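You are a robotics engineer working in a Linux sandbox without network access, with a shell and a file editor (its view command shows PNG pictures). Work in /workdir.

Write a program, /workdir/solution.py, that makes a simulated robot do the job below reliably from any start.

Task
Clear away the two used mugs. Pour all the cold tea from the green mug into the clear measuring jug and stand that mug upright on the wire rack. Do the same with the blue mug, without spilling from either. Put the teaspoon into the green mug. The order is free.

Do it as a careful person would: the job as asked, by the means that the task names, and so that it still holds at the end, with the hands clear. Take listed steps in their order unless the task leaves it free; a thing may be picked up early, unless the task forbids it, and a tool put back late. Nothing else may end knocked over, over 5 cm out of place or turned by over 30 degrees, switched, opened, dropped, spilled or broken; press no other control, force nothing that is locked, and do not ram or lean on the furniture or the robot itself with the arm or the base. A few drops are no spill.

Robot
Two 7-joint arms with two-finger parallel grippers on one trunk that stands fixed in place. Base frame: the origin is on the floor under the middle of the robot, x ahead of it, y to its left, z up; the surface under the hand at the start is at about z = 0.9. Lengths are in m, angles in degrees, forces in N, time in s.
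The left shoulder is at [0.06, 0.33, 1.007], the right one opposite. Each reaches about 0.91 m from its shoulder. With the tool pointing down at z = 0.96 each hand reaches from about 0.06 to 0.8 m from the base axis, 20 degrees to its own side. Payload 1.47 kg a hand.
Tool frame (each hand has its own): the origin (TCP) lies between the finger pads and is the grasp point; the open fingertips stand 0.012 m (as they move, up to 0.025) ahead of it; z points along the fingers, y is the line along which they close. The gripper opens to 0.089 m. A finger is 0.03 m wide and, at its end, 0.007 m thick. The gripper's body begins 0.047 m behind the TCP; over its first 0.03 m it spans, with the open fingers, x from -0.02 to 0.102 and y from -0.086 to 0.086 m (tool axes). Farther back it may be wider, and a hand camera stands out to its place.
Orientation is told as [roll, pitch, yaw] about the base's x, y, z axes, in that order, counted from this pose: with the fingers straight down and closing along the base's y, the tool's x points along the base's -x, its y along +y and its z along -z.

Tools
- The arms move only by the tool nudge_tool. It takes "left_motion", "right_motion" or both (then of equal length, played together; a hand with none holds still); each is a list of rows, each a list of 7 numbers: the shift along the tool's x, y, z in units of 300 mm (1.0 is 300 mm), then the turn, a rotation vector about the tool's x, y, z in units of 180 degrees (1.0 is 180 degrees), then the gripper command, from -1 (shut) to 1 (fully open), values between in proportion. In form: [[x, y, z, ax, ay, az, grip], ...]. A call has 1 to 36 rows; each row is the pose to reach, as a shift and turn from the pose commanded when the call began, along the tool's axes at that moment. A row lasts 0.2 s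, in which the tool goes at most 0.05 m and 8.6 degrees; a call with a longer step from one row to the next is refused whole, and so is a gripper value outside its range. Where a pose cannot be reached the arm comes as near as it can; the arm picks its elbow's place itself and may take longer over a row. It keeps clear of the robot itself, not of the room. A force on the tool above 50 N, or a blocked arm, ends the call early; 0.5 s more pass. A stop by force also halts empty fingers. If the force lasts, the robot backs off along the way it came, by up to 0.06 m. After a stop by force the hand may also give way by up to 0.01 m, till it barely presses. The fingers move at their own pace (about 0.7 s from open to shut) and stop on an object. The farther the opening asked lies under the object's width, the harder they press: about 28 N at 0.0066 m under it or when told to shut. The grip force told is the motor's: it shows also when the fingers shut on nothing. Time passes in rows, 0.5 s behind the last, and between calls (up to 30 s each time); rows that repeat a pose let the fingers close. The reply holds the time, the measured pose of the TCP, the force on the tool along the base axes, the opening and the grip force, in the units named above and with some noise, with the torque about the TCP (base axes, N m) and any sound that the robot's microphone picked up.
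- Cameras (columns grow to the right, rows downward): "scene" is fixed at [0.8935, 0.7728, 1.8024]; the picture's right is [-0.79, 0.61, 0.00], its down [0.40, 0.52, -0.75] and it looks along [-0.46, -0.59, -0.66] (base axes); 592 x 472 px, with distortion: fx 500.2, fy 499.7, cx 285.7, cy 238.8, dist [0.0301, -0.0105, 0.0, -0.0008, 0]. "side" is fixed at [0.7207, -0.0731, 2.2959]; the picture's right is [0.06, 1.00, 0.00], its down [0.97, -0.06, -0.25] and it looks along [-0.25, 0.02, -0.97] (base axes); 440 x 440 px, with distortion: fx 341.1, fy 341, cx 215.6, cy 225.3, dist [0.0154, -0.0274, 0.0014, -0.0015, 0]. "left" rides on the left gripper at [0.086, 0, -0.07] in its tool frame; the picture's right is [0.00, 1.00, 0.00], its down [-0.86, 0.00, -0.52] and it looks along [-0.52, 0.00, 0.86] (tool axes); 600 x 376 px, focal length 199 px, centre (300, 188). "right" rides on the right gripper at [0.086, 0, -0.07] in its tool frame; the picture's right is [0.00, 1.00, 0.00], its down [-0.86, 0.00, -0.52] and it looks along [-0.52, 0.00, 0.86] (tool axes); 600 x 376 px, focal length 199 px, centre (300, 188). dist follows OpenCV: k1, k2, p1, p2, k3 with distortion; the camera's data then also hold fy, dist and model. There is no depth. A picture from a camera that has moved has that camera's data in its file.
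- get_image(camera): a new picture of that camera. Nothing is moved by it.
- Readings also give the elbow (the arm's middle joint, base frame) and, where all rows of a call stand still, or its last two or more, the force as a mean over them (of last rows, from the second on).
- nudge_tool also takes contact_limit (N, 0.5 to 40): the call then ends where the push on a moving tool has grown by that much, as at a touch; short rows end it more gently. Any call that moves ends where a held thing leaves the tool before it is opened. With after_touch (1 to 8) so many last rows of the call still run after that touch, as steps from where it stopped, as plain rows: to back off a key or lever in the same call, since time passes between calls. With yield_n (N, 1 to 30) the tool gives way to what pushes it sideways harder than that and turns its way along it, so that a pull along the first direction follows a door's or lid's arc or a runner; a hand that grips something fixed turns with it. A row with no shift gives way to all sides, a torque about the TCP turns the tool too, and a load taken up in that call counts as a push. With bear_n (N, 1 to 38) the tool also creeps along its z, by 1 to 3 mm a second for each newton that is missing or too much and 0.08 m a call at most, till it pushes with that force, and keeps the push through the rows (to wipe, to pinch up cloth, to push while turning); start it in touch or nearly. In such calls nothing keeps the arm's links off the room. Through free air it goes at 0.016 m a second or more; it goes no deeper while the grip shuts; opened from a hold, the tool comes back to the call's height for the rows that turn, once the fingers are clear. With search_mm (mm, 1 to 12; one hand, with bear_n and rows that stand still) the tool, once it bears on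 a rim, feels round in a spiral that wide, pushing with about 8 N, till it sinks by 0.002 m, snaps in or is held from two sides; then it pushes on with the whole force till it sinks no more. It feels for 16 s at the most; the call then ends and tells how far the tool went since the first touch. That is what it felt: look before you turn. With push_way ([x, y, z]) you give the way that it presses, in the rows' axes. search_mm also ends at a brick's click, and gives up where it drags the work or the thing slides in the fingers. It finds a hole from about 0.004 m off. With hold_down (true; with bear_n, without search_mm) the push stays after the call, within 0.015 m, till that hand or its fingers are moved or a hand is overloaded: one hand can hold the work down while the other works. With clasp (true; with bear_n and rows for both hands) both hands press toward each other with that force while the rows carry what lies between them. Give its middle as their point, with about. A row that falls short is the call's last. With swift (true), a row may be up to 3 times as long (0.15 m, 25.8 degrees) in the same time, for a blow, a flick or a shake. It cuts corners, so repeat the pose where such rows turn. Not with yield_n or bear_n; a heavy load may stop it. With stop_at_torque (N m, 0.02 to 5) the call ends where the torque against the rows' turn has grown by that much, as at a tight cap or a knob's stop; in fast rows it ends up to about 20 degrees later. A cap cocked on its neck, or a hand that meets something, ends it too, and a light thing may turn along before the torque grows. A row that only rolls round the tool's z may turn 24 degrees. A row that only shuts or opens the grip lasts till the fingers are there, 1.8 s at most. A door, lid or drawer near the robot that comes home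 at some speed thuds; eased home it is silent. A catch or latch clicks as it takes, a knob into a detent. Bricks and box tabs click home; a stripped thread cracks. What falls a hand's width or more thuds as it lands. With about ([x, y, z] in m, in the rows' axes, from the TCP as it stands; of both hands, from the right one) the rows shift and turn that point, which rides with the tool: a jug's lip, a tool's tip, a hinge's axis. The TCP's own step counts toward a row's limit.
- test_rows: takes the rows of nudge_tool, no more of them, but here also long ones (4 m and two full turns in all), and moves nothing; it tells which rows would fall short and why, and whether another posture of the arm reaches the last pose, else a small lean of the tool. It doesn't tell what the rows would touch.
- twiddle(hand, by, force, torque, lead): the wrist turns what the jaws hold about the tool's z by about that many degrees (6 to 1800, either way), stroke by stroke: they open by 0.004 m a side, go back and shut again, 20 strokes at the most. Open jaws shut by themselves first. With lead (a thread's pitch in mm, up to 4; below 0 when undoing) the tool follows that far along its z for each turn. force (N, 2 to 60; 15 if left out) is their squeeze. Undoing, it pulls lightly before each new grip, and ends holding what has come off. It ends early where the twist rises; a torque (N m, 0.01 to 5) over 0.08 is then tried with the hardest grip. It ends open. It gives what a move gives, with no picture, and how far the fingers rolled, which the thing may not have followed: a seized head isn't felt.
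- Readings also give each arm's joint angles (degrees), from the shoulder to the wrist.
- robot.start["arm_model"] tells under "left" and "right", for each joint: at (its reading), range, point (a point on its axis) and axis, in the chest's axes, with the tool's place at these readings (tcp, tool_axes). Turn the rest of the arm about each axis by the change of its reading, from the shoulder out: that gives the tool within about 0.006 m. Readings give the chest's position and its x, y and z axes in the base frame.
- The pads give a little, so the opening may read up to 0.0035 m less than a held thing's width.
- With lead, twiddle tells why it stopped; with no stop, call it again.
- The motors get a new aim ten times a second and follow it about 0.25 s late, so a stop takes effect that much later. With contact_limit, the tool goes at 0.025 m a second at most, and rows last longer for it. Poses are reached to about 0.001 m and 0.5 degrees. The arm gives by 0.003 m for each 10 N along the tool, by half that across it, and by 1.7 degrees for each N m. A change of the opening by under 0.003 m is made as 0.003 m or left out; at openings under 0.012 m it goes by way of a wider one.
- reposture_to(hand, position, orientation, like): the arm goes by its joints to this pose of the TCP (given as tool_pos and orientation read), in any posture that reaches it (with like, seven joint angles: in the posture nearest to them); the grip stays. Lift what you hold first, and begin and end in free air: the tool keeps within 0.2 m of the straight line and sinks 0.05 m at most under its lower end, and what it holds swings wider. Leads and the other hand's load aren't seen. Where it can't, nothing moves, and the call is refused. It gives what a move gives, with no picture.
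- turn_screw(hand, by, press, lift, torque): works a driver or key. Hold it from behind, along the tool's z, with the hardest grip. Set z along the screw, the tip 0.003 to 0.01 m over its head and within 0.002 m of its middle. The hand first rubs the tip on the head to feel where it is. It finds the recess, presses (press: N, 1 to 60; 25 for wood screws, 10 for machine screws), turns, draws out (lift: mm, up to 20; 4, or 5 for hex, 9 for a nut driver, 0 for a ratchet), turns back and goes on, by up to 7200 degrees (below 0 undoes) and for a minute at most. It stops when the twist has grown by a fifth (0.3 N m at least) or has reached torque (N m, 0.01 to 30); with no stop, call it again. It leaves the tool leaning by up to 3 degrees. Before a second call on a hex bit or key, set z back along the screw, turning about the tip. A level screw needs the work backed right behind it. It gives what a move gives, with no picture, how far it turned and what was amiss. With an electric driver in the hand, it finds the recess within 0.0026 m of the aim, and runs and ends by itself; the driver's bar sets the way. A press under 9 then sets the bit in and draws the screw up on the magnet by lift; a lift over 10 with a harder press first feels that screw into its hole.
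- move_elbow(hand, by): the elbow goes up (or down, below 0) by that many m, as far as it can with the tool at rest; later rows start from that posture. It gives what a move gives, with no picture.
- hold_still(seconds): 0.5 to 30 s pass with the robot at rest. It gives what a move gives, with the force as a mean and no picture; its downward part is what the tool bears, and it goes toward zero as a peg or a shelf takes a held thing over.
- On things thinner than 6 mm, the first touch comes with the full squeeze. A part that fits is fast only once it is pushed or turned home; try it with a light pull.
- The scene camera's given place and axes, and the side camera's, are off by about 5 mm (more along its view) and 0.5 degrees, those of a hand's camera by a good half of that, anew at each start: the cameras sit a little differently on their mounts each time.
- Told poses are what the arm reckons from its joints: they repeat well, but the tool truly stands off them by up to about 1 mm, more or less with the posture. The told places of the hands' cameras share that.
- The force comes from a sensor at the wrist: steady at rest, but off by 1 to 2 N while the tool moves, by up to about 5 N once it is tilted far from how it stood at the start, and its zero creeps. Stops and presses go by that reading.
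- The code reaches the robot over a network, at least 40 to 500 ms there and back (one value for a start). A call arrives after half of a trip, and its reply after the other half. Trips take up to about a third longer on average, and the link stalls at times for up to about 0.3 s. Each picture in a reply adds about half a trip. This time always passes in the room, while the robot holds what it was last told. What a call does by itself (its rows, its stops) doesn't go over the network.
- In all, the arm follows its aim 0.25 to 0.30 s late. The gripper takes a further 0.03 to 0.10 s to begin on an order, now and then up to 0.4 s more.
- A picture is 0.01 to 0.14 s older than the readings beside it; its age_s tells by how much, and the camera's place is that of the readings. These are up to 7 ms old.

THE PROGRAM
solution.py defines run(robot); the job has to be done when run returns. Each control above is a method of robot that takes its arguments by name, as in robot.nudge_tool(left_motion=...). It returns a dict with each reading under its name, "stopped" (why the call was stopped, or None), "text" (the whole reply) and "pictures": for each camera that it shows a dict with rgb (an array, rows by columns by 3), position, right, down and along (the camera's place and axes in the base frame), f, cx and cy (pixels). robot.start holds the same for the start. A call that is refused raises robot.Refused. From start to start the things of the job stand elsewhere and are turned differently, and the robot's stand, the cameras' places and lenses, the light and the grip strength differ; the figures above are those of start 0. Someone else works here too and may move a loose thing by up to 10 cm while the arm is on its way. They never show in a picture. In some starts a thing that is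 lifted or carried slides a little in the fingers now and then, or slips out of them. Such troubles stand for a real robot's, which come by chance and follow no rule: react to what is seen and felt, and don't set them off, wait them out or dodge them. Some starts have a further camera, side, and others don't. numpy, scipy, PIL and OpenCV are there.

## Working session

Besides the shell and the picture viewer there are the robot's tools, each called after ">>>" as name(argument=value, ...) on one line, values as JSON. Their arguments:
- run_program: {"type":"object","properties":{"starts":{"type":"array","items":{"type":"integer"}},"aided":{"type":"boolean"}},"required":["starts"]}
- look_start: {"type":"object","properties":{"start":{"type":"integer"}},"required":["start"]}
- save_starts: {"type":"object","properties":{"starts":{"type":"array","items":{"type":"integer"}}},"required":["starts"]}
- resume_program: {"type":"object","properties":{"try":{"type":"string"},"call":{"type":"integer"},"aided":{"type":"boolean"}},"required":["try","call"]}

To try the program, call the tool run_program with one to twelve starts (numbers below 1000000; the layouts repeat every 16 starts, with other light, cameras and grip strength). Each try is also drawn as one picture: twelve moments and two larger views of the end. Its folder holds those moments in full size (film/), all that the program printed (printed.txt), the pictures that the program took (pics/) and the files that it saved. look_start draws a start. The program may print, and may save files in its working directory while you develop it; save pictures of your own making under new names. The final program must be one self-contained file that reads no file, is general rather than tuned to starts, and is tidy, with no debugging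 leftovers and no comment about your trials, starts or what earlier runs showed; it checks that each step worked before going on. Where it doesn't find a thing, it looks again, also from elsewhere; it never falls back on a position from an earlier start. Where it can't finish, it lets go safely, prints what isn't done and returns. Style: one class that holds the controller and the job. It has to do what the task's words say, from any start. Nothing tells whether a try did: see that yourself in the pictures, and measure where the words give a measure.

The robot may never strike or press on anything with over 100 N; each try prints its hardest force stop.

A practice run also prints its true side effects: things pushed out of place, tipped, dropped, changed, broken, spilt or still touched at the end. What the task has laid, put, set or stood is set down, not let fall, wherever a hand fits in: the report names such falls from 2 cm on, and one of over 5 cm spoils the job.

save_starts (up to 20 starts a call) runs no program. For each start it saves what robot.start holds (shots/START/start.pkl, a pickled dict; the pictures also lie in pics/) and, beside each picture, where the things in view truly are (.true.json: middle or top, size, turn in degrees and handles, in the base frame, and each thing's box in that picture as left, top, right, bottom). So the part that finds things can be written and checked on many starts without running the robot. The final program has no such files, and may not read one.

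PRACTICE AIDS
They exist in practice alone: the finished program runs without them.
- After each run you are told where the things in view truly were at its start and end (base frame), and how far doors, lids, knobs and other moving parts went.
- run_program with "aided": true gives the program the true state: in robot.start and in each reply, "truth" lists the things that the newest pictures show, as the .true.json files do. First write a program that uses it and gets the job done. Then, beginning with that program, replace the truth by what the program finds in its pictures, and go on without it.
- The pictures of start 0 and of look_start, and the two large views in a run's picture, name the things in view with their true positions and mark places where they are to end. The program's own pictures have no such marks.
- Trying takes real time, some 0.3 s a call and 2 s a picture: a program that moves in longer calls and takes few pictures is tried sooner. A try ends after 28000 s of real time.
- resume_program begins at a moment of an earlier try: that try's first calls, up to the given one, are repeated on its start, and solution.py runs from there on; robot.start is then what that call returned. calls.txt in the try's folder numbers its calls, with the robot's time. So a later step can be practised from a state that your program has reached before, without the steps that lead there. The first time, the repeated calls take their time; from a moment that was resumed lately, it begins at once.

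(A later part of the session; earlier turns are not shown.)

```bash
cd /workdir && ls && wc -l src/*.py && grep SCRAMBLED runs/017_start58/log.txt; ls runs/017_start58
```

```text
build.sh
dev
log.txt
pics
runs
shots
solution.py
src
src_v1
src_v2
src_v3
start0
   73 src/a_head.py
  273 src/b_vision.py
  183 src/c_plan.py
  754 src/d_job.py
 1283 total
SCRAMBLED 109 [('mug', [0.55, 0.13, 0.947], -35.0), ('measuring jug', [0.365, -0.091, 0.063], -2.0), ('rack', None, 93.0), ('mug', [0.59, -0.011, 0.947], 90.0), ('teaspoon', [0.468, 0.028, 0.906], -73.0), ('cooling rack', [0.519, -0.631, 0.909], 93.0)]
calls.txt
film
film.png
log.txt
pics
printed.txt
scrambled.png
shot_001_left_survey.pkl
shot_002_right_survey.pkl
shot_003_right_peer-locate_jug.pkl
shot_004_right_hover_over-locate_mug.pkl
shot_005_left_hover_over-locate_mug.pkl
shot_006_right_views-locate_spoon.pkl
shot_007_right_peer-locate_spoon.pkl
shot_008_right_hover_over-locate_mug.pkl
shot_009_right_hover_over-calibrate.pkl
shot_010_right_hover_over-calibrate.pkl
shot_011_right_.pkl
shot_012_right_.pkl
shot_013_right_approach_mug-pick_mug.pkl
shot_014_right_pick_mug.pkl
shot_015_right_pick_mug.pkl
shot_016_right_set_mug_down.pkl
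shot_017_right_views-locate_spoon.pkl
shot_018_right_peer-locate_spoon.pkl
shot_019_right_.pkl
shot_020_right_.pkl
shot_021_left_.pkl
shot_022_left_.pkl
shot_023_left_pick_spoon.pkl
shot_024_left_hover_over-locate_mug.pkl
shot_025_left_hover_over-calibrate.pkl
shot_026_left_hover_over-calibrate.pkl
shot_027_left_.pkl
shot_028_left_.pkl
shot_029_left_approach_mug-pick_mug.pkl
shot_030_left_pick_mug.pkl
shot_031_left_pick_mug.pkl
shot_032_left_set_mug_down.pkl
shot_033_left_survey.pkl
shot_034_right_survey.pkl
shot_035_right_views-locate_jug.pkl
shot_036_right_peer-locate_jug.pkl
shot_037_left_views-locate_jug.pkl
shot_038_right_peer-locate_jug.pkl
shot_039_right_views-locate_jug.pkl
shot_040_right_peer-locate_jug.pkl
shot_041_left_views-locate_jug.pkl
shot_042_right_peer-locate_jug.pkl
shot_043_right_views-locate_jug.pkl
shot_044_left_views-locate_jug.pkl
shot_045_right_peer-locate_jug.pkl
shot_046_right_views-locate_jug.pkl
shot_047_right_peer-locate_jug.pkl
shot_048_left_views-locate_jug.pkl
shot_049_right_peer-locate_jug.pkl
shot_050_left_survey.pkl
shot_051_right_survey.pkl
shot_052_right_views-locate_jug.pkl
shot_053_right_peer-locate_jug.pkl
shot_054_left_views-locate_jug.pkl
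shot_055_right_peer-locate_jug.pkl
shot_056_right_views-locate_jug.pkl
shot_057_right_peer-locate_jug.pkl
shot_058_left_views-locate_jug.pkl
shot_059_right_peer-locate_jug.pkl
shot_060_right_views-locate_jug.pkl
shot_061_right_peer-locate_jug.pkl
shot_062_left_views-locate_jug.pkl
shot_063_right_peer-locate_jug.pkl
shot_064_right_views-locate_jug.pkl
shot_065_right_peer-locate_jug.pkl
shot_066_right_views-locate_mug.pkl
shot_067_right_hover_over-locate_mug.pkl
shot_068_right_hover_over-calibrate.pkl
shot_069_right_hover_over-calibrate.pkl
shot_070_right_approach_mug-pick_mug.pkl
shot_071_right_pick_mug-clear_mug.pkl
shot_072_right_pick_mug-clear_mug.pkl
shot_073_right_peer-pour.pkl
shot_074_right_views-locate_jug.pkl
shot_075_right_peer-locate_jug.pkl
shot_076_right_tip_over_jug-pour.pkl
shot_077_right_peer-pour.pkl
shot_078_right_tip_over_jug-pour.pkl
shot_079_right_peer-pour.pkl
shot_080_right_views-locate_jug.pkl
shot_081_right_peer-locate_jug.pkl
shot_082_left_views-locate_jug.pkl
shot_083_right_peer-locate_jug.pkl
shot_084_right_views-locate_jug.pkl
shot_085_right_peer-locate_jug.pkl
shot_086_left_views-locate_jug.pkl
shot_087_right_peer-locate_jug.pkl
shot_088_right_views-locate_jug.pkl
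shot_089_left_views-locate_jug.pkl
shot_090_right_peer-locate_jug.pkl
shot_091_right_views-locate_jug.pkl
shot_092_right_peer-locate_jug.pkl
shot_093_left_views-locate_jug.pkl
shot_094_right_peer-locate_jug.pkl
shot_095_right_set_mug_down-put_back.pkl
shot_096_right_hover_over-locate_mug.pkl
shot_097_right_approach_mug-pick_mug.pkl
shot_098_right_pick_mug-clear_mug.pkl
shot_099_right_pick_mug-clear_mug.pkl
shot_100_right_peer-pour.pkl
shot_101_right_tip_over_jug-pour.pkl
shot_102_right_peer-pour.pkl
shot_103_right_tip_over_jug-pour.pkl
shot_104_right_peer-pour.pkl
shot_105_right_views-locate_jug.pkl
shot_106_right_peer-locate_jug.pkl
shot_107_left_views-locate_jug.pkl
shot_108_right_peer-locate_jug.pkl
shot_109_right_views-locate_jug.pkl
shot_110_right_peer-locate_jug.pkl
shot_111_left_views-locate_jug.pkl
shot_112_right_peer-locate_jug.pkl
shot_113_right_views-locate_jug.pkl
shot_114_left_views-locate_jug.pkl
shot_115_right_peer-locate_jug.pkl
shot_116_right_views-locate_jug.pkl
shot_117_right_peer-locate_jug.pkl
shot_118_left_views-locate_jug.pkl
shot_119_right_peer-locate_jug.pkl
shot_120_right_set_mug_down-put_back.pkl
shot_121_right_hover_over-locate_mug.pkl
shot_122_right_approach_mug-pick_mug.pkl
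shot_123_right_pick_mug-clear_mug.pkl
shot_124_right_pick_mug-clear_mug.pkl
shot_125_right_peer-pour.pkl
shot_126_right_tip_over_jug-pour.pkl
shot_127_right_peer-pour.pkl
shot_128_right_tip_over_jug-pour.pkl
shot_129_right_peer-pour.pkl
shot_130_right_views-locate_jug.pkl
shot_131_right_peer-locate_jug.pkl
shot_132_left_views-locate_jug.pkl
shot_133_right_peer-locate_jug.pkl
shot_134_right_views-locate_jug.pkl
shot_135_right_peer-locate_jug.pkl
shot_136_left_views-locate_jug.pkl
shot_137_right_peer-locate_jug.pkl
shot_138_right_views-locate_jug.pkl
shot_139_left_views-locate_jug.pkl
shot_140_right_peer-locate_jug.pkl
shot_141_right_views-locate_jug.pkl
shot_142_right_peer-locate_jug.pkl
shot_143_left_views-locate_jug.pkl
shot_144_right_peer-locate_jug.pkl
shot_145_right_set_mug_down-put_back.pkl
shot_146_right_hover_over-locate_mug.pkl
shot_147_right_approach_mug-pick_mug.pkl
shot_148_right_pick_mug-clear_mug.pkl
shot_149_right_pick_mug-clear_mug.pkl
shot_150_right_peer-pour.pkl
shot_151_right_views-locate_jug.pkl
shot_152_right_peer-locate_jug.pkl
shot_153_left_views-locate_jug.pkl
shot_154_right_peer-locate_jug.pkl
shot_155_right_views-locate_jug.pkl
shot_156_right_peer-locate_jug.pkl
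shot_157_left_views-locate_jug.pkl
shot_158_right_peer-locate_jug.pkl
shot_159_right_views-locate_jug.pkl
shot_160_right_peer-locate_jug.pkl
shot_161_left_views-locate_jug.pkl
shot_162_right_peer-locate_jug.pkl
shot_163_right_views-locate_jug.pkl
shot_164_right_peer-locate_jug.pkl
shot_165_left_views-locate_jug.pkl
shot_166_right_peer-locate_jug.pkl
shot_167_right_set_mug_down-put_back.pkl
shot_168_left_hover_over-locate_mug.pkl
shot_169_left_hover_over-locate_mug.pkl
shot_170_right_approach_mug-pick_mug.pkl
shot_171_right_pick_mug-clear_mug.pkl
shot_172_right_pick_mug-clear_mug.pkl
shot_173_right_peer-pour.pkl
shot_174_right_views-locate_jug.pkl
shot_175_right_peer-locate_jug.pkl
shot_176_left_views-locate_jug.pkl
shot_177_right_peer-locate_jug.pkl
shot_178_right_views-locate_jug.pkl
shot_179_right_peer-locate_jug.pkl
shot_180_left_views-locate_jug.pkl
shot_181_right_peer-locate_jug.pkl
shot_182_right_views-locate_jug.pkl
shot_183_left_views-locate_jug.pkl
shot_184_right_peer-locate_jug.pkl
shot_185_right_views-locate_jug.pkl
shot_186_right_peer-locate_jug.pkl
shot_187_left_views-locate_jug.pkl
shot_188_right_peer-locate_jug.pkl
shot_189_right_hover_over-locate_mug.pkl
shot_190_right_approach_mug-pick_mug.pkl
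shot_191_right_pick_mug-clear_mug.pkl
shot_192_right_pick_mug-clear_mug.pkl
shot_193_right_peer-pour.pkl
shot_194_right_views-locate_jug.pkl
shot_195_right_peer-locate_jug.pkl
shot_196_left_views-locate_jug.pkl
shot_197_right_peer-locate_jug.pkl
shot_198_right_views-locate_jug.pkl
shot_199_right_peer-locate_jug.pkl
shot_200_left_views-locate_jug.pkl
shot_201_right_peer-locate_jug.pkl
shot_202_right_views-locate_jug.pkl
shot_203_left_views-locate_jug.pkl
shot_204_right_peer-locate_jug.pkl
shot_205_right_views-locate_jug.pkl
shot_206_right_peer-locate_jug.pkl
shot_207_left_views-locate_jug.pkl
shot_208_right_peer-locate_jug.pkl
shot_209_right_hover_over-locate_mug.pkl
shot_210_right_approach_mug-pick_mug.pkl
shot_211_right_pick_mug-clear_mug.pkl
shot_212_right_pick_mug-clear_mug.pkl
shot_213_right_hover_over-locate_mug.pkl
shot_214_right_approach_mug-pick_mug.pkl
shot_215_right_pick_mug-clear_mug.pkl
shot_216_right_pick_mug-clear_mug.pkl
shot_217_right_peer-pour.pkl
shot_218_right_views-locate_jug.pkl
shot_219_right_peer-locate_jug.pkl
shot_220_left_views-locate_jug.pkl
shot_221_right_peer-locate_jug.pkl
shot_222_right_views-locate_jug.pkl
shot_223_right_peer-locate_jug.pkl
shot_224_left_views-locate_jug.pkl
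shot_225_right_peer-locate_jug.pkl
shot_226_right_views-locate_jug.pkl
shot_227_left_views-locate_jug.pkl
shot_228_right_peer-locate_jug.pkl
shot_229_right_views-locate_jug.pkl
shot_230_right_peer-locate_jug.pkl
shot_231_left_views-locate_jug.pkl
shot_232_right_peer-locate_jug.pkl
shot_233_right_hover_over-locate_mug.pkl
shot_234_right_approach_mug-pick_mug.pkl
shot_235_right_pick_mug-clear_mug.pkl
shot_236_right_pick_mug-clear_mug.pkl
shot_237_right_peer-pour.pkl
shot_238_right_views-locate_jug.pkl
shot_239_right_peer-locate_jug.pkl
shot_240_left_views-locate_jug.pkl
shot_241_right_peer-locate_jug.pkl
shot_242_right_views-locate_jug.pkl
shot_243_right_peer-locate_jug.pkl
shot_244_left_views-locate_jug.pkl
shot_245_right_peer-locate_jug.pkl
shot_246_right_views-locate_jug.pkl
shot_247_right_peer-locate_jug.pkl
shot_248_left_views-locate_jug.pkl
shot_249_right_peer-locate_jug.pkl
shot_250_right_views-locate_jug.pkl
shot_251_right_peer-locate_jug.pkl
shot_252_right_tip_over_jug-pour.pkl
shot_253_right_peer-pour.pkl
shot_254_right_views-locate_jug.pkl
shot_255_right_peer-locate_jug.pkl
shot_256_left_views-locate_jug.pkl
shot_257_right_peer-locate_jug.pkl
shot_258_right_views-locate_jug.pkl
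shot_259_right_peer-locate_jug.pkl
shot_260_left_views-locate_jug.pkl
shot_261_right_peer-locate_jug.pkl
shot_262_right_views-locate_jug.pkl
shot_263_left_views-locate_jug.pkl
shot_264_right_peer-locate_jug.pkl
shot_265_right_views-locate_jug.pkl
shot_266_right_peer-locate_jug.pkl
shot_267_right_tip_over_jug-pour.pkl
shot_268_right_peer-pour.pkl
shot_269_right_views-locate_jug.pkl
shot_270_right_peer-locate_jug.pkl
shot_271_left_views-locate_jug.pkl
shot_272_right_peer-locate_jug.pkl
shot_273_right_views-locate_jug.pkl
shot_274_right_peer-locate_jug.pkl
shot_275_left_views-locate_jug.pkl
shot_276_right_peer-locate_jug.pkl
shot_277_right_views-locate_jug.pkl
shot_278_left_views-locate_jug.pkl
shot_279_right_peer-locate_jug.pkl
shot_280_right_views-locate_jug.pkl
shot_281_right_peer-locate_jug.pkl
shot_282_left_views-locate_jug.pkl
shot_283_right_peer-locate_jug.pkl
solution.py
```

```bash
cd /workdir && cat src/a_head.py src/b_vision.py
```

```text
"""Clear away two used mugs: pour their tea into the jug, stand them on the wire
rack and put the teaspoon into the green one.

Everything is found with the two hand cameras. A hand leans 45 degrees with its
camera on top, so that the camera looks straight down on what is between the
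fingers. Lengths are in metres, angles in degrees, places in the base frame.
"""
import functools
import itertools
import math
from types import SimpleNamespace

import cv2
import numpy as np
from scipy.spatial.transform import Rotation

# The things of the job.
TABLE = 0.9
MUG_RADIUS, MUG_HEIGHT, MUG_DEPTH = 0.039, 0.095, 0.087
JUG_RADIUS, JUG_FOOT, JUG_RIM = 0.06, 0.047, TABLE + 0.145
RACK_HALF, RACK_TOP = np.array([0.2, 0.13]), TABLE + 0.018
SPOON_HALF, SPOON_NECK = 0.069, 0.003
# The spoon's outline: (place along it, toward the bowl; half width).
SPOON_OUTLINE = ((-0.069, 0.002), (-0.062, 0.0065), (-0.051, 0.0083), (-0.036, 0.006),
                 (-0.016, 0.0035), (0.0, 0.0028), (0.024, 0.003), (0.030, 0.008),
                 (0.038, 0.0125), (0.047, 0.014), (0.057, 0.0125), (0.064, 0.009),
                 (0.069, 0.002))
WORK_AREA = np.array([[0.24, -0.9], [0.70, 0.7]])
JUG_AREA = np.array([[0.3, -0.6], [0.85, 0.6]])

UP = np.array([0.0, 0.0, 1.0])
FINGERS_DOWN = np.diag([-1.0, 1.0, -1.0])


# ---------------------------------------------------------------- geometry

def wrap(angle):
    return (angle + 180) % 360 - 180


def heading(angle):
    """The level unit vector(s) at this azimuth."""
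    angle = np.radians(angle)
    return np.stack([np.cos(angle), np.sin(angle), np.zeros_like(angle)], -1)


def azimuth(vector):
    return math.degrees(math.atan2(vector[1], vector[0]))


def at_height(place, z):
    return np.array([place[0], place[1], z])


def apart(a, b):
    """Level distance between two places."""
    return math.hypot(a[0] - b[0], a[1] - b[1])


def turned(axis, angle):
    return Rotation.from_rotvec(np.radians(angle) * np.asarray(axis)).as_matrix()


def turn_between(first, second):
    """Rotation vector (degrees, in the first frame's axes) from one frame to another."""
    return Rotation.from_matrix(first.T @ second).as_rotvec(degrees=True)


def leaning(toward, lean):
    """Tool axes with the fingers leaning from straight down, the camera on that side."""
    return turned(UP, toward) @ turned((0, -1, 0), lean) @ np.diag([1.0, -1.0, -1.0])


# ------------------------------------------------------------------ vision

def white_balance(rgb):
    """Gains that make the grey worktop, which fills most of the picture, neutral."""
    pixels = rgb[: rgb.shape[0] * 2 // 3].reshape(-1, 3).astype(np.float32) + 1
    pixels = pixels[(pixels.min(1) > 25) & (pixels.max(1) < 245)]
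    return 1 / np.median(pixels / pixels.mean(1, keepdims=True), axis=0)


def make_view(picture, gains, shift=(0, 0, 0)):
    """A picture with its camera and the layers that the detectors read."""
    rgb = cv2.GaussianBlur(picture["rgb"].astype(np.float32), (0, 0), 0.7) * np.float32(gains)
    red, green, blue = cv2.split(cv2.GaussianBlur(rgb, (0, 0), 1.0))
    low, high = np.minimum.reduce([red, green, blue]), np.maximum.reduce([red, green, blue])
    greenish = (green - np.maximum(red, blue)) / (high + 25)
    bluish = np.minimum(blue - red, 1.3 * (blue - green)) / (high + 25)
    return SimpleNamespace(
        position=np.asarray(picture["position"]) + shift,
        axes=np.array([picture["right"], picture["down"], picture["along"]]),
        focal=picture["f"], centre=(picture["cx"] - 0.5, picture["cy"] - 0.5),
        rgb=rgb, light=np.log(rgb.min(2) + 12), tint=(high - low) / (high + 25),
        green=np.float32(greenish > 0.15), blue=np.float32(bluish > 0.2))


def tipped_view(view, about, turn):
    """The view as it would be if the world were turned back about a point."""
    return SimpleNamespace(**{**vars(view), "axes": view.axes @ turn,
                              "position": about + (view.position - about) @ turn})


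def project(view, points):
    local = (points - view.position) @ view.axes.T
    depth = np.maximum(local[..., 2:], 1e-3)
    return np.float32(local[..., :2] / depth * view.focal + view.centre)


def sample(view, layer, points, outside=np.nan):
    """The layer's values where a 2-D array of points appears in the picture."""
    return cv2.remap(layer, project(view, points), None, cv2.INTER_LINEAR,
                     borderValue=(outside,) * 4)


def grid(area, z, step):
    """Points that cover a level rectangle: rows run along x, columns along y."""
    x, y = (np.arange(low, high, step) for low, high in zip(*area))
    return np.stack(np.broadcast_arrays(x[:, None], y[None, :], z), -1)


def around(place, reach):
    return np.array([np.subtract(place[:2], reach), np.add(place[:2], reach)])


def shifted(plan, offset, step):
    """A plan-view map read at a level offset from each of its cells."""
    move = np.float32([[1, 0, -offset[1] / step], [0, 1, -offset[0] / step]])
    return cv2.warpAffine(plan, move, plan.shape[::-1], flags=cv2.INTER_LINEAR,
                          borderValue=np.nan)


def evidence(contrast, full):
    """Contrast as a vote from 0 to 1; what is out of view gives none."""
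    return np.clip(np.nan_to_num(contrast / full), 0, 1)


def best_cell(score):
    return np.unravel_index(np.argmax(score), score.shape)


def find_mug(view, colour, rim_z, area):
    """The likeliest white mouth with that colour beside it: (score, rim centre)."""
    step = 0.002
    points = grid(area + [[-0.046], [0.046]], rim_z, step)
    light = sample(view, view.light, points)
    solid = cv2.morphologyEx(np.nan_to_num(light), cv2.MORPH_OPEN, np.ones((3, 3), np.uint8))
    solid[np.isnan(light)] = np.nan
    ring = np.mean([evidence(shifted(solid, 0.0335 * way, step)
                             - shifted(solid, 0.043 * way, step) - 0.15, 0.4)
                    for way in heading(np.arange(0, 360, 12))], axis=0)
    radius = np.hypot(*np.mgrid[-30:31, -30:31]) * step
    collar = np.float32((radius > 0.038) & (radius < 0.058)) * step ** 2
    mouth = np.float32(radius < 0.03)
    patches = {name: sample(view, getattr(view, name), points, 0) for name in ("green", "blue")}
    beside = {name: cv2.filter2D(patch, -1, collar) for name, patch in patches.items()}
    inside = cv2.filter2D(patches[colour], -1, mouth / mouth.sum())
    own = beside.pop(colour)
    score = ring * evidence(own, 1e-4) * (own > beside.popitem()[1]) * (1 - inside)
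    cell = best_cell(score)
    return float(score[cell]), points[cell]


def fit_rim(view, centre, radius, slack):
    """Fit a level circle to a bright mouth's edge: (centre, radius, share of edge that fits)."""
    ways = heading(np.arange(0, 360, 5))
    model = np.column_stack([ways[:, :2], np.ones(len(ways))])
    changes = np.array(list(itertools.product(range(-12, 13), repeat=3)))
    cells = np.arange(len(ways)), np.rint(changes @ model.T).astype(int) + 30
    for step in (slack / 12, slack / 36):
        points = centre + ways[:, None] * (radius + step * np.arange(-30, 31))[:, None]
        inner, outer = (np.exp(sample(view, view.light, points + ways[:, None] * margin))
                        for margin in (-slack / 10, slack / 10))
        fall = np.nan_to_num(inner - outer)
        votes = np.tanh(fall / (np.median(fall.max(1)) + 1))[cells]
        best = votes.sum(1).argmax()
        centre = centre + step * changes[best] * (1, 1, 0)
        radius += step * changes[best, 2]
    return centre, radius, float(np.mean(votes[best] > 0.25))


def find_handle(view, colour, rim):
    """Azimuth of a mug's handle in a view from above, or None."""
    angles = np.arange(0, 360, 3)
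    arc = np.array([(0.052, -0.011), (0.059, -0.013), (0.065, -0.017), (0.070, -0.024)])
    points = rim + heading(angles)[:, None] * arc[:, :1] + UP * arc[:, 1:]
    seen = sample(view, getattr(view, colour), points, 0).mean(1)
    score = seen - np.maximum(np.roll(seen, 6), np.roll(seen, -6))
    score = score + 0.5 * (np.roll(score, 1) + np.roll(score, -1))
    return float(angles[score.argmax()]) if score.max() > 0.8 else None


def find_bottom(view, rim):
    """Centre of the dark bottom of a nearly upright mug, seen down its mouth."""
    step = 0.002
    points = grid(around(rim, 0.09), rim[2] - MUG_DEPTH, step)
    radius = np.hypot(*np.mgrid[-21:22, -21:22]) * step
    inner, outer = (radius > 0.024) & (radius < 0.033), (radius > 0.035) & (radius < 0.042)
    template = np.float32(outer / outer.sum() - inner / inner.sum())
    score = cv2.filter2D(sample(view, view.light, points, 0), -1, template)
    return points[best_cell(score * (np.linalg.norm(points[..., :2] - rim[:2], axis=-1) < 0.04))]


def fit_seat(view, rim, toward, tilt):
    """Refine a close mug's rim centre and its tilt toward an azimuth; None if it isn't seen."""
    for slack in (0.012, 0.006):
        turn = turned(heading(toward + 90), tilt)
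        upright = tipped_view(view, rim, turn)
        centre, radius, fit = fit_rim(upright, rim, MUG_RADIUS, slack)
        centre = upright.position + (centre - upright.position) * MUG_RADIUS / radius
        axis = turn @ (centre - find_bottom(upright, centre))
        rim = rim + turn @ (centre - rim)
        tilt = math.degrees(math.atan2(axis @ heading(toward), axis[2]))
    return (rim, tilt) if fit > 0.5 else None


def mug_bottom(view, layer, rim):
    """The layer over an upright mug's bottom, and a mask of the part clear of the wall."""
    offsets = grid(around((0, 0), 0.036), -MUG_DEPTH, 0.002)
    patch = cv2.GaussianBlur(sample(view, layer, rim + offsets, 0), (0, 0), 1.0)
    return patch, np.linalg.norm(offsets[..., :2], axis=-1) < 0.024


def holds_tea(view, rim):
    """Whether a fair part of a mug's bottom looks brown."""
    rgb, disc = mug_bottom(view, view.rgb, rim)
    red, green, _ = rgb[disc].T
    return bool(np.mean((red - green) / (red + green + 8) > 0.17) > 0.1)


def edges_inside(view, rim):
    """How sharp the edges over a mug's bottom are: an empty bottom is smooth."""
    light, disc = mug_bottom(view, view.light, rim)
    return float(np.percentile(np.hypot(*np.gradient(light))[disc], 80))


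def jug_score(view, places):
    """How well a pale jug standing at each of the places explains the picture."""
    def foot_to_rim(angles, share, margin):
        radius = JUG_FOOT + share * (JUG_RADIUS - JUG_FOOT) + margin
        return places[:, None] + heading(angles) * radius + UP * share * (JUG_RIM - TABLE)

    toward = view.position - places
    front = np.degrees(np.arctan2(toward[:, 1], toward[:, 0]))[:, None]
    level = np.hypot(toward[:, 0], toward[:, 1])[:, None]
    apex = JUG_FOOT + (JUG_RADIUS - JUG_FOOT) * toward[:, 2:] / (JUG_RIM - TABLE)
    limb = np.degrees(np.arccos(np.clip(apex / level, 0, 1)))
    outline = [(front + limb + (360 - 2 * limb) * np.linspace(0.03, 0.97, 16), 1.0),
               (front + limb * np.linspace(-0.9, 0.9, 6), 0.0)]
    outline += [(front + limb * np.array([-1, 1]), share) for share in (0.2, 0.4, 0.6, 0.8)]
    solid = cv2.morphologyEx(view.light, cv2.MORPH_OPEN, np.ones((7, 7), np.uint8))
    plastic = np.float32((solid > np.percentile(view.light[:300], 97) - 0.9) & (view.tint < 0.2))
    votes, pale = [], []
    for angles, share in outline:
        inner, outer = (foot_to_rim(angles, share, margin) for margin in (-0.005, 0.006))
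        vote = evidence(sample(view, solid, inner) - sample(view, solid, outer), 0.45)
        hidden = (limb < 25) & (share < 1)
        votes.append(np.where(hidden, np.nan, vote))
        pale.append(np.where(hidden, np.nan, sample(view, plastic, inner, 0)))
    return np.nanmean(np.hstack(votes), 1) * np.nanmean(np.hstack(pale), 1)


def find_jug(views, area):
    """The likeliest place of the jug in one or more views: (score, rim centre)."""
    for step in (0.008, 0.002):
        places = grid(area, TABLE, step).reshape(-1, 3)
        score = np.mean([jug_score(view, places) for view in views], axis=0)
        place = places[score.argmax()]
        area = around(place, 0.012)
    return float(score.max()), at_height(place, JUG_RIM)


def find_rack(view, area):
    """The likeliest rectangle of thin pale wires: (score, centre, azimuth of its length)."""
    step, reach = 0.004, 0.27
    light = np.exp(view.light)
    wires = cv2.morphologyEx(light, cv2.MORPH_TOPHAT, np.ones((9, 9), np.uint8))
    wires = wires / np.percentile(light[:300], 97) * (view.tint < 0.2)
    points = grid(area + [[-reach], [reach]], RACK_TOP, step / 2)
    plan = sample(view, np.float32(wires), points, 0)
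    plan = evidence(cv2.GaussianBlur(plan, (0, 0), 2.5)[::2, ::2] - 0.09, 0.1)
    points = points[::2, ::2]
    offsets = grid(around((0, 0), reach + step / 2), 0.0, step)
    middle = len(offsets) // 2
    offsets -= offsets[middle, middle]
    best = (-1.0, None, None)
    for angle in range(-90, 90, 3):
        local = np.abs(offsets @ turned(UP, angle))[..., :2]
        beyond = (local - RACK_HALF).max(-1)
        parts = ((beyond < 0, 0.5), ((beyond < 0) & (beyond > -0.02), 0.5),
                 ((beyond > 0.004) & (beyond < 0.024), -0.7))
        template = np.float32(sum(part * weight / part.sum() for part, weight in parts))
        score = cv2.matchTemplate(plan, template, cv2.TM_CCORR)
        cell = best_cell(score)
        if score[cell] > best[0]:
            best = (float(score[cell]), points[cell[0] + middle, cell[1] + middle], float(angle))
    return best


def find_spoon(view, area, step=0.002, angles=range(0, 360, 6), z=TABLE + 0.006):
    """The best match of the spoon's bright shape: (score, middle, azimuth of the bowl)."""
    reach = SPOON_HALF + 0.016
    points = grid(area + [[-reach], [reach]], z, step)
    light = sample(view, view.light - 3 * np.maximum(view.tint - 0.15, 0), points)
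    seen = np.isfinite(light)
    if not seen.any():
        return 0.0, None, None
    light = np.where(seen, light - np.median(light[seen]), 0)
    light = cv2.GaussianBlur(np.clip(light, -0.5, 1.2), (0, 0), 0.0012 / step)
    middle = int(reach / step)
    offsets = np.stack(np.mgrid[-middle:middle + 1, -middle:middle + 1], -1) * step
    best = (-1.0, None, None)
    for angle in angles:
        along, across = np.moveaxis(offsets @ turned(UP, angle)[:2, :2], -1, 0)
        beyond = np.maximum(np.abs(across) - np.interp(along, *zip(*SPOON_OUTLINE)),
                            np.abs(along) - SPOON_HALF)
        window = np.float32(beyond < 0.011)
        window /= window.sum()
        shape = np.clip(0.5 - beyond / 0.004, 0, 1)
        shape -= np.sum(shape * window)
        template = np.float32(shape * window / np.sqrt(np.sum(shape ** 2 * window)))
        match, mean, square = (cv2.matchTemplate(layer, kernel, cv2.TM_CCORR) for layer, kernel
                               in ((light, template), (light, window), (light ** 2, window)))
        score = match / np.sqrt(np.maximum(square - mean ** 2, 0) + 0.01)
        cell = best_cell(score)
        if score[cell] > best[0]:
            best = (float(score[cell]), points[cell[0] + middle, cell[1] + middle], float(angle))
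    return best


def bare_places(view, area, radius, ignored=()):
    """Places with that much bare stone round them, as (cost, place); roomier ones cost less."""
    step = 0.004
    points = grid(area + [[-0.1], [0.1]], TABLE, step)
    light = sample(view, cv2.GaussianBlur(view.light, (0, 0), 1.5), points, 9)
    tint = sample(view, view.tint, points, 1)
    stone = np.median(light[light < 8])
    bare = (light < stone + 0.45) & (cv2.blur(light, (5, 5)) > stone - 0.45) & (tint < 0.2)
    for point in ignored:
        bare |= np.linalg.norm(points - point, axis=-1) < 0.028
    room = cv2.distanceTransform(np.uint8(bare), cv2.DIST_L2, 5) * step
    inner = np.s_[25:-25:7, 25:-25:7]
    return [(10 * max(radius + 0.025 - free, 0), point) for point, free
            in zip(points[inner].reshape(-1, 3), room[inner].ravel()) if free > radius]
```

```bash
cd /workdir && cat src/c_plan.py && sed -n 1,330p src/d_job.py
```

```text
# ---------------------------------------------------------------- planning

HANDS = ("left", "right")
SIDE = {"left": 1, "right": -1}
OTHER = {"left": "right", "right": "left"}
SHOULDER = {hand: np.array([0.06, 0.33 * SIDE[hand], 1.007]) for hand in HANDS}
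LEAN = 45.0                 # of the fingers, from straight down
CLEAR, CRUISE = 1.10, 1.15  # TCP heights at which an empty hand and a load clear the jug
OPEN, SPOON_GAP = 0.089, 0.03
GRIP_DEPTH = 0.019          # of the TCP under a mug's rim
FINGERTIP = 0.025           # ahead of the TCP, fingers nearly shut
SPOON_LEAN = -23.0          # the lean at which a held spoon hangs steeply enough
SPOON_PINCHES = ((0, 0), (30, 0), (45, 30), (45, -30))  # lean, skew to the spoon
CHECK_TILT, FULL_TILT = 48.0, 105.0
# Where a hand stands to look: x, distance to its own side, height, turn to the middle.
LOOKOUTS = ((0.35, 0.30, 1.24, 5), (0.40, 0.04, 1.24, 25), (0.33, 0.52, 1.24, -15),
            (0.50, 0.25, 1.26, 0))
PARKED = (0.28, 0.62, 1.26, -45)
PARKED_JOINTS = (-30, -52, -10, 127, -10, 58, 0)
# The shut hand as boxes in the tool frame: fingers, links, body, side box, camera.
HAND_BOXES = (((-0.015, 0.015), (-0.012, 0.012), (-0.045, 0.016)),
              ((-0.02, 0.02), (-0.052, 0.052), (-0.09, -0.047)),
              ((-0.04, 0.04), (-0.052, 0.052), (-0.25, -0.05)),
              ((-0.07, -0.04), (-0.02, 0.02), (-0.12, -0.065)),
              ((0.068, 0.104), (-0.018, 0.018), (-0.10, -0.056)))


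def outward(hand, place):
    """Azimuth from the hand's shoulder to a place."""
    return azimuth(np.subtract(place[:2], SHOULDER[hand][:2]))


def nearer_hand(place):
    return min(HANDS, key=lambda hand: apart(place, SHOULDER[hand]))


def stance(position, toward, lean=LEAN):
    """A tool pose whose closing line is level: x, y, z, azimuth of the camera side, lean."""
    return np.array([*position, toward, lean], float)


def raised(at, by):
    return at + [0, 0, by, 0, 0]


def no_lower(at, z):
    return raised(at, max(z - at[2], 0))


def pose_of(at):
    return at[:3], leaning(at[3], at[4])


def station(hand, entry, lean=LEAN):
    x, side, z, inward = entry
    return stance((x, side * SIDE[hand], z), -inward * SIDE[hand], lean)


def route(stances, step=0.045, turn=8.0):
    """Poses through the stances, at most a step and a turn apart, easing in and out."""
    stances = np.array(stances)
    legs = np.diff(stances, axis=0)
    effort = np.maximum(np.linalg.norm(legs[:, :3], axis=1) / step,
                        np.linalg.norm(legs[:, 3:], axis=1) / turn)
    marks = np.concatenate([[0], np.cumsum(effort + 1e-6)])
    count = math.ceil(marks[-1]) + 2
    pace = np.minimum(np.minimum(np.arange(1, count + 1), np.arange(count, 0, -1)), 3)
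    progress = np.cumsum(pace) / pace.sum() * marks[-1]
    return [pose_of(np.array([np.interp(done, marks, column) for column in stances.T]))
            for done in progress]


def bridge(first, second):
    """Poses to put between two that are more than a step apart."""
    shift, turn = second[0] - first[0], turn_between(first[1], second[1])
    count = math.ceil(max(np.linalg.norm(shift) / 0.046, np.linalg.norm(turn) / 8.1, 1))
    return [(first[0] + share * shift, first[1] @ turned(turn, share))
            for share in np.arange(1, count) / count]


def alike(first, second):
    """Whether two stances, or two runs of them, are much the same."""
    return bool(np.all(np.abs(np.subtract(first, second)) < (0.03, 0.03, 0.03, 12, 5)))


def wrist_of(hand, pose):
    """About where the arm's wrist lies for a tool pose."""
    position, axes = pose
    offset = heading(outward(hand, position)) + UP
    offset -= (offset @ axes[:, 2]) * axes[:, 2]
    return position - 0.247 * axes[:, 2] - 0.076 * offset / np.linalg.norm(offset)


def strain(hand, at):
    """How awkward a stance is for the arm; infinite where it is plainly out of reach."""
    reach = np.linalg.norm(wrist_of(hand, pose_of(at)) - SHOULDER[hand])
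    twist = abs(at[3] - outward(hand, at))
    if not 0.16 < reach < 0.645 or twist > 155 - abs(at[4]):
        return math.inf
    return (twist / 120) ** 2 + 6 * max(0.3 - reach, 0) + 6 * max(reach - 0.57, 0)


@functools.cache
def hand_shape(opening):
    """Points that fill the hand, in the tool frame."""
    boxes = np.array(HAND_BOXES, float)
    boxes[:2, 1] += opening * np.array([[-0.5, 0.5], [-0.38, 0.38]])
    return np.array([point for box in boxes for point in itertools.product(
        *(np.linspace(low, high, 2 + int((high - low) / 0.025)) for low, high in box))])


def clearance(points, posts):
    """Least distance from the points to upright cylinders, each (top centre, radius)."""
    gaps = [np.hypot(np.maximum(np.linalg.norm(points[:, :2] - top[:2], axis=1) - radius, 0),
                     np.maximum(points[:, 2] - top[2], 0)).min() for top, radius in posts]
    return min(gaps, default=math.inf)


def stance_cost(hand, at, opening, posts, load=()):
    """Strain plus crowding; infinite where the hand or its load would touch a post."""
    cost = strain(hand, at)
    if cost == math.inf:
        return cost
    position, axes = pose_of(at)
    points = np.vstack([hand_shape(opening) @ axes.T + position, *load])
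    gap = min(clearance(points, posts),
              clearance(wrist_of(hand, (position, axes))[None], posts) - 0.075)
    return math.inf if gap < 0.007 else cost + (max(0.06 - gap, 0) / 0.045) ** 2


def mug_straddles(hand, rim, posts, step):
    """Stances with the open fingers astride a mug, as (cost, stance)."""
    stances = (stance(rim - GRIP_DEPTH * UP, outward(hand, rim) + twist)
               for twist in range(-110, 111, step))
    return [(stance_cost(hand, at, OPEN, posts), at) for at in stances]


def handle_cost(handle, toward):
    """A mug's handle has to lie ahead of the fingers or under the hand."""
    off = abs(wrap(handle - toward))
    if 42 < off < 148:
        return math.inf
    return 0.3 * (min(off, 180 - off) / 40) ** 2 + 0.1 * (off > 90)


def standing_stance(hold, foot, toward):
    """The stance at which a held mug stands upright with its foot at a place."""
    rim = foot + MUG_HEIGHT * UP
    return stance(rim - leaning(toward, hold.lean) @ hold.rim, toward, hold.lean)


def pouring_pose(hold, jug, toward, side, tilt):
    """Tool pose that tilts a held mug with its lip just over the middle of the jug.

    The fingers keep pointing one way while the hand rolls. The lip lies between a
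    finger and the front, and sinks as the mug's foot rises clear of the jug.
    """
    lip = heading(side * np.interp(tilt, (45, FULL_TILT), (65, 45)))
    tipped = turned(np.cross(UP, lip), tilt)
    tool = leaning(0, hold.lean)
    swing = turned(UP, toward - azimuth(tipped @ tool[:, 2]))
    slope = math.radians(min(tilt, 90))
    height = 0.038 + 0.9 * math.cos(slope) * min(MUG_HEIGHT, 0.05 / max(math.sin(slope), 0.1))
    target = jug + height * UP - 0.012 * swing @ lip
    axes = swing @ tipped @ tool
    return target - swing @ tipped @ (MUG_RADIUS * lip) - axes @ hold.rim, axes


def spoon_pinch(middle, angle, toward, lean):
    """The stance whose lowest finger edge stands on the worktop beside the spoon's neck.

    The neck is where a lying spoon stands highest and doesn't taper.
    """
    edge = np.array([-0.015 if lean else 0.0, 0, FINGERTIP])
    neck = at_height(middle + SPOON_NECK * heading(angle), TABLE)
    return stance(neck - leaning(toward, lean) @ edge, toward, lean)


def facing(hand, place, angle):
    """The same azimuth, counted so that it is within half a turn of the arm's own."""
    return outward(hand, place) + wrap(angle - outward(hand, place))


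# --------------------------------------------------------------- the robot

class TeaClearer:
    """The controller and the job. A step that doesn't work raises RuntimeError."""

    def __init__(self, robot):
        self.robot = robot
        self.now = robot.start
        self.opening = dict.fromkeys(HANDS, OPEN)
        self.held = dict.fromkeys(HANDS)
        self.gains = {}
        self.camera_shift = {}
        self.jug = self.rack = None
        self.mugs = {colour: SimpleNamespace(colour=colour, rim=None, handle=None, empty=False,
                                             racked=False, hand=None)
                     for colour in ("blue", "green")}
        self.nearest_x = 0.5    # the worktop reaches at least this near to the robot
        self.spoon_stowed = False
        self.choice = None      # the hand and the stance that were chosen last
        self.shunned = []       # choices that have ended in trouble

    # ---- moving

    def pose(self, hand):
        axes = Rotation.from_euler("xyz", self.now[f"{hand}_orientation"], degrees=True)
        return np.array(self.now[f"{hand}_tool_pos"]), axes.as_matrix() @ FINGERS_DOWN

    def joints(self, hand):
        return np.array(self.now[f"{hand}_joint angles"])

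    def width(self, hand):
        return self.now[f"{hand}_grip_width"]

    def stance(self, hand):
        """The present stance; the last joint tells which way round the hand has turned."""
        position, axes = self.pose(hand)
        guess = outward(hand, position) + SIDE[hand] * self.joints(hand)[6]
        toward = guess + wrap(azimuth(axes[:, 1]) + 90 - guess)
        lean = math.degrees(math.atan2(axes[:, 2] @ heading(toward), -axes[2, 2]))
        return stance(position, toward, lean)

    def lean(self, hand):
        """The lean that keeps what the hand holds level."""
        return self.held[hand].lean if self.held[hand] else LEAN

    def rows(self, hand, poses):
        origin, frame = self.pose(hand)
        grip = 2 * self.opening[hand] / OPEN - 1
        return {f"{hand}_motion": [
            [*((position - origin) @ frame / 0.3).tolist(),
             *(turn_between(frame, axes) / 180).tolist(), grip] for position, axes in poses]}

    def reaches(self, hand, poses):
        """Whether the arm could go through the poses from where it is."""
        picked = np.unique(np.linspace(0, len(poses) - 1, 36).round().astype(int))
        reply = self.robot.test_rows(**self.rows(hand, [poses[index] for index in picked]))
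        return "every row is in reach" in reply["text"]

    def follow(self, hand, poses, touch=None, slack=0.008):
        """Go through the poses. With a touch force, tells whether a touch ended the move."""
        options = {"contact_limit": touch} if touch else {}
        poses = bridge(self.pose(hand), poses[0]) + poses
        for part in np.array_split(np.arange(len(poses)), math.ceil(len(poses) / 36)):
            rows = self.rows(hand, [poses[index] for index in part])
            self.now = self.robot.nudge_tool(**rows, **options)
            self.check_hold(hand)
            if self.now["stopped"]:
                if touch:
                    return True
                raise RuntimeError(f"the {hand} hand {self.now['stopped']}")
            position, axes = self.pose(hand)
            goal, goal_axes = poses[part[-1]]
            twist = np.radians(turn_between(axes, goal_axes))
            if max(np.linalg.norm(position - goal), 0.12 * np.linalg.norm(twist)) > slack:
                raise RuntimeError(f"the {hand} hand fell short of its goal")
        return False

    def move(self, hand, *stances, slack=0.008):
        pace = (0.032, 6.0) if self.held[hand] else (0.045, 8.0)
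        self.follow(hand, route([self.stance(hand), *stances], *pace), slack=slack)

    def feel(self, hand, goal, force, step=0.003):
        """Creep toward a stance; tells whether something was touched on the way."""
        return self.follow(hand, route([self.stance(hand), goal], step, 1.0), touch=force)

    def overhead(self, hand, goal):
        """Stances that lead to a goal: up, across above everything, and down."""
        height = CRUISE if self.held[hand] else CLEAR
        return [no_lower(self.stance(hand), height), no_lower(goal, height), goal]

    def travel(self, hand, goal):
        self.make_way(hand)
        self.move(hand, *self.overhead(hand, goal))

    def wound_up(self, hand):
        return not self.held[hand] and np.abs(self.joints(hand)[[0, 2]]).max() > 100

    def park(self, hand):
        """Bring a hand out to its own side, and its arm back into an easy posture."""
        goal = station(hand, PARKED, self.lean(hand))
        if self.wound_up(hand):
            self.move(hand, no_lower(self.stance(hand), 1.22), slack=0.06)
        elif np.linalg.norm(self.pose(hand)[0] - goal[:3]) > 0.03:
            self.move(hand, *self.overhead(hand, goal), slack=0.06)
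        if not self.held[hand] and np.abs(self.joints(hand) - PARKED_JOINTS).max() > 55:
            angles = Rotation.from_matrix(pose_of(goal)[1] @ FINGERS_DOWN).as_euler("xyz", True)
            self.now = self.robot.reposture_to(hand=hand, position=goal[:3].tolist(),
                                               orientation=angles.tolist(), like=PARKED_JOINTS)

    def make_way(self, hand):
        self.park(OTHER[hand])
        if self.wound_up(hand):
            self.park(hand)

    def set_fingers(self, hand, opening):
        self.opening[hand] = opening
        self.held[hand] = None
        self.now = self.robot.nudge_tool(**self.rows(hand, [self.pose(hand)]))

    def let_go(self, hand):
        """Open the fingers just enough, and rise clear."""
        self.set_fingers(hand, min(self.width(hand) + 0.014, OPEN))
        self.move(hand, no_lower(self.stance(hand), CLEAR), slack=0.03)
        self.opening[hand] = OPEN

    def check_hold(self, hand):
        hold = self.held[hand]
        if hold and self.width(hand) < hold.least:
            self.held[hand] = None
            raise RuntimeError(f"the {hold.name} slipped out of the {hand} hand")

    def unfold(self):
        """Move the hands apart, then turn their cameras outward."""
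        ways = {}
        for hand in HANDS:
            start = self.stance(hand)
            spread = stance((0.36, 0.3 * SIDE[hand], 1.25), start[3], 0)
            half = stance(spread[:3], -90 * SIDE[hand], 0)
            ways[hand] = route([start, spread, half, station(hand, LOOKOUTS[0])])
        count = max(map(len, ways.values()))
        for first in range(0, count, 36):
            rows = {}
            for hand, way in ways.items():
                rows |= self.rows(hand, (way + way[-1:] * count)[first:min(first + 36, count)])
            self.now = self.robot.nudge_tool(**rows)

    def aversion(self, hand, at):
        """The extra cost of a stance like those that have ended in trouble."""
        count = sum(hand == other and alike(at, old) for other, old in self.shunned)
        return (0, 1.5, math.inf)[min(count, 2)]

    def choose(self, hand, options, tries=14):
        """The result of the cheapest option (cost, stances, result) that the arm can follow."""
        options = [(cost + self.aversion(hand, stances[0]), stances, result)
                   for cost, stances, result in options]
        failed = []
        for cost, stances, result in sorted(options, key=lambda option: option[0]):
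            if cost == math.inf or len(failed) == tries:
                break
            if any(alike(stances, other) for other in failed):
                continue
            self.make_way(hand)
            way = [self.stance(hand), *self.overhead(hand, stances[0]), *stances[1:]]
            if self.reaches(hand, route(way)):
                self.choice = hand, stances[0].copy()
                return result
            failed.append(stances)
        return None

    def posts(self, without=None):
        """The tall things that a hand has to keep clear of."""
        posts = [] if self.jug is None else [(self.jug, JUG_RADIUS + 0.006)]
        for mug in self.mugs.values():
            if mug is not without and mug.rim is not None:
                posts.append((mug.rim, MUG_RADIUS))
                if mug.handle is not None:
                    posts.append((mug.rim + 0.058 * heading(mug.handle) - 0.01 * UP, 0.02))
        return posts

    # ---- looking

    def look(self, hand):
        picture = self.robot.get_image(camera=hand)["pictures"][hand]
        if hand not in self.gains:
            self.gains[hand] = white_balance(picture["rgb"])
        shift = self.pose(hand)[1] @ self.camera_shift.get(hand, np.zeros(3))
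        return make_view(picture, self.gains[hand], shift)

    def views(self, hand, lookouts=LOOKOUTS):
        """Pictures from one lookout after another, with this hand first."""
        for entry, looker in itertools.product(lookouts, (hand, OTHER[hand])):
            self.travel(looker, station(looker, entry, self.lean(looker)))
            yield self.look(looker)

    def peer(self, hand, place, back, height):
        """A picture of a place from above and a little before it."""
        toward = outward(hand, place)
        reach = np.clip(apart(place, SHOULDER[hand]) - back, 0.3, 0.7)
        position = at_height(SHOULDER[hand] + reach * heading(toward), height)
        self.travel(hand, stance(position, toward, self.lean(hand)))
        return self.look(hand)

    def free_area(self, margin):
        """The part of the worktop between the arms where things may be put for a while."""
        return np.array([[self.nearest_x + margin, -0.3], [0.62, 0.3]])

    def on_rack(self, place, margin):
        if self.rack is None:
            return False
        local = (at_height(place, RACK_TOP) - self.rack.centre) @ turned(UP, self.rack.angle)
        return bool(np.all(np.abs(local[:2]) < RACK_HALF - margin))

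    def sight_jug(self, view, near, reach):
        """Update the jug's place from a close view; tells whether it was seen."""
        score, rim = find_jug([view], around(near, reach))
        rim, radius, fit = fit_rim(view, rim, JUG_RADIUS, 0.012)
        if score < 0.4 or fit < 0.45 or abs(radius - JUG_RADIUS) > 0.006:
            return False
        self.jug = rim
        return True

    def locate_jug(self, hand, first_views=()):
        for views in itertools.chain(first_views, ([view] for view in self.views(hand))):
            score, place = find_jug(views, JUG_AREA)
            if score > 0.35 and self.sight_jug(self.peer(hand, place, 0.2, 1.18), place, 0.14):
                return
        raise RuntimeError("the jug was not found")

    def sight_rack(self, view):
        """Update the rack's place; a partial view will do where it shows the rack unmoved."""
        score, centre, angle = find_rack(view, WORK_AREA)
        unmoved = self.rack is not None and apart(centre, self.rack.centre) < 0.025
        if score > 0.5:
            self.rack = SimpleNamespace(centre=centre, angle=angle)
        return score > (0.35 if unmoved else 0.5)

    def locate_rack(self, hand):
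        if not any(self.sight_rack(view) for view in self.views(hand)):
            raise RuntimeError("the rack was not found")

    def spot_mug(self, mug, view, area=WORK_AREA):
        """The mug's rim as a view shows it, on the worktop or on the rack, or None."""
        found = []
        for floor in (TABLE, RACK_TOP):
            score, rim = find_mug(view, mug.colour, floor + MUG_HEIGHT, area)
            if score > 0.35:
                found.append((score + 0.3 * (self.on_rack(rim, 0) == (floor == RACK_TOP)), rim))
        return max(found, key=lambda entry: entry[0])[1] if found else None

    def sight_mug(self, mug, view, reach=0.11):
        """Update a mug from a close view, where it was or nearby; tells whether it was seen."""
        rim, radius, fit = fit_rim(view, mug.rim, MUG_RADIUS, 0.006)
        if fit < 0.85 or abs(radius - MUG_RADIUS) > 0.0015:
            rim = self.spot_mug(mug, view, around(mug.rim, reach))
            if rim is None:
                return False
            rim, radius, fit = fit_rim(view, rim, MUG_RADIUS, 0.006)
            if fit < 0.6 or abs(radius - MUG_RADIUS) > 0.004:
                return False
        handle = find_handle(view, mug.colour, rim)
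        mug.rim, mug.handle = rim, mug.handle if handle is None else handle
        return True

    def hover_over(self, hand, mug, twist=0.0):
        """Look straight down on a mug, following it if it has been moved; the view or None."""
        for _ in range(4):
            toward = outward(hand, mug.rim)
            reach = min(apart(mug.rim, SHOULDER[hand]), 0.72)
            place = at_height(SHOULDER[hand] + reach * heading(toward), CRUISE)
            self.travel(hand, stance(place, toward + twist))
            before, view = mug.rim, self.look(hand)
            if not self.sight_mug(mug, view):
                break
            if apart(before, mug.rim) < 0.02:
                return view
        return None

    def hand_for(self, mug):
        """The nearer hand, unless the other is near enough and alone reaches the rack."""
        return mug.hand or min(HANDS, key=lambda hand: apart(mug.rim, SHOULDER[hand])
                               + 0.22 * (apart(self.rack.centre, SHOULDER[hand]) > 0.9))

    def locate_mug(self, mug):
        """Find a mug and look at it from above; returns the view."""
        searched = (self.spot_mug(mug, view) for view in self.views(mug.hand or "right"))
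        for rim in itertools.chain([mug.rim], searched):
            if rim is not None:
                mug.rim = rim
                view = self.hover_over(self.hand_for(mug), mug)
                if view is not None:
                    if not self.on_rack(mug.rim, -MUG_RADIUS):
                        self.nearest_x = min(self.nearest_x, mug.rim[0])
                    return view
                mug.hand = None
        mug.rim = None
        raise RuntimeError(f"the {mug.colour} mug was not found standing")

    def calibrate(self, hand, mug):
        """Find how far the camera sits off its mount from two looks with the hand turned."""
        for _ in range(3):
            frames, rims = [], []
            for twist in (-35, 35):
                if self.hover_over(hand, mug, twist) is None:
                    raise RuntimeError(f"the {mug.colour} mug is out of sight")
                frames.append(turned(UP, self.stance(hand)[3])[:2, :2])
                rims.append(mug.rim[:2])
            offset = np.linalg.solve(frames[0] - frames[1], rims[1] - rims[0])
            if np.linalg.norm(offset) < 0.013:
                self.camera_shift[hand] = np.append(offset, 0) @ leaning(0, LEAN)
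                mug.rim[:2] += frames[1] @ offset
                return
        raise RuntimeError(f"the {hand} camera's looks disagree")

    def survey(self):
        """First look round, with both hands at their lookouts."""
        views = [self.look(hand) for hand in HANDS]
        self.sight_rack(views[1])
        for mug in self.mugs.values():
            rims = (self.spot_mug(mug, view) for view in views)
            mug.rim = next((rim for rim in rims if rim is not None), None)
        self.locate_jug("right", [views])
        if self.rack is None:
            self.locate_rack("right")

    # ---- the mugs

    def mug_grasps(self, hand, mug):
        for cost, at in mug_straddles(hand, mug.rim, self.posts(without=mug), 5):
            yield cost + handle_cost(mug.handle, at[3]), [at], at
```

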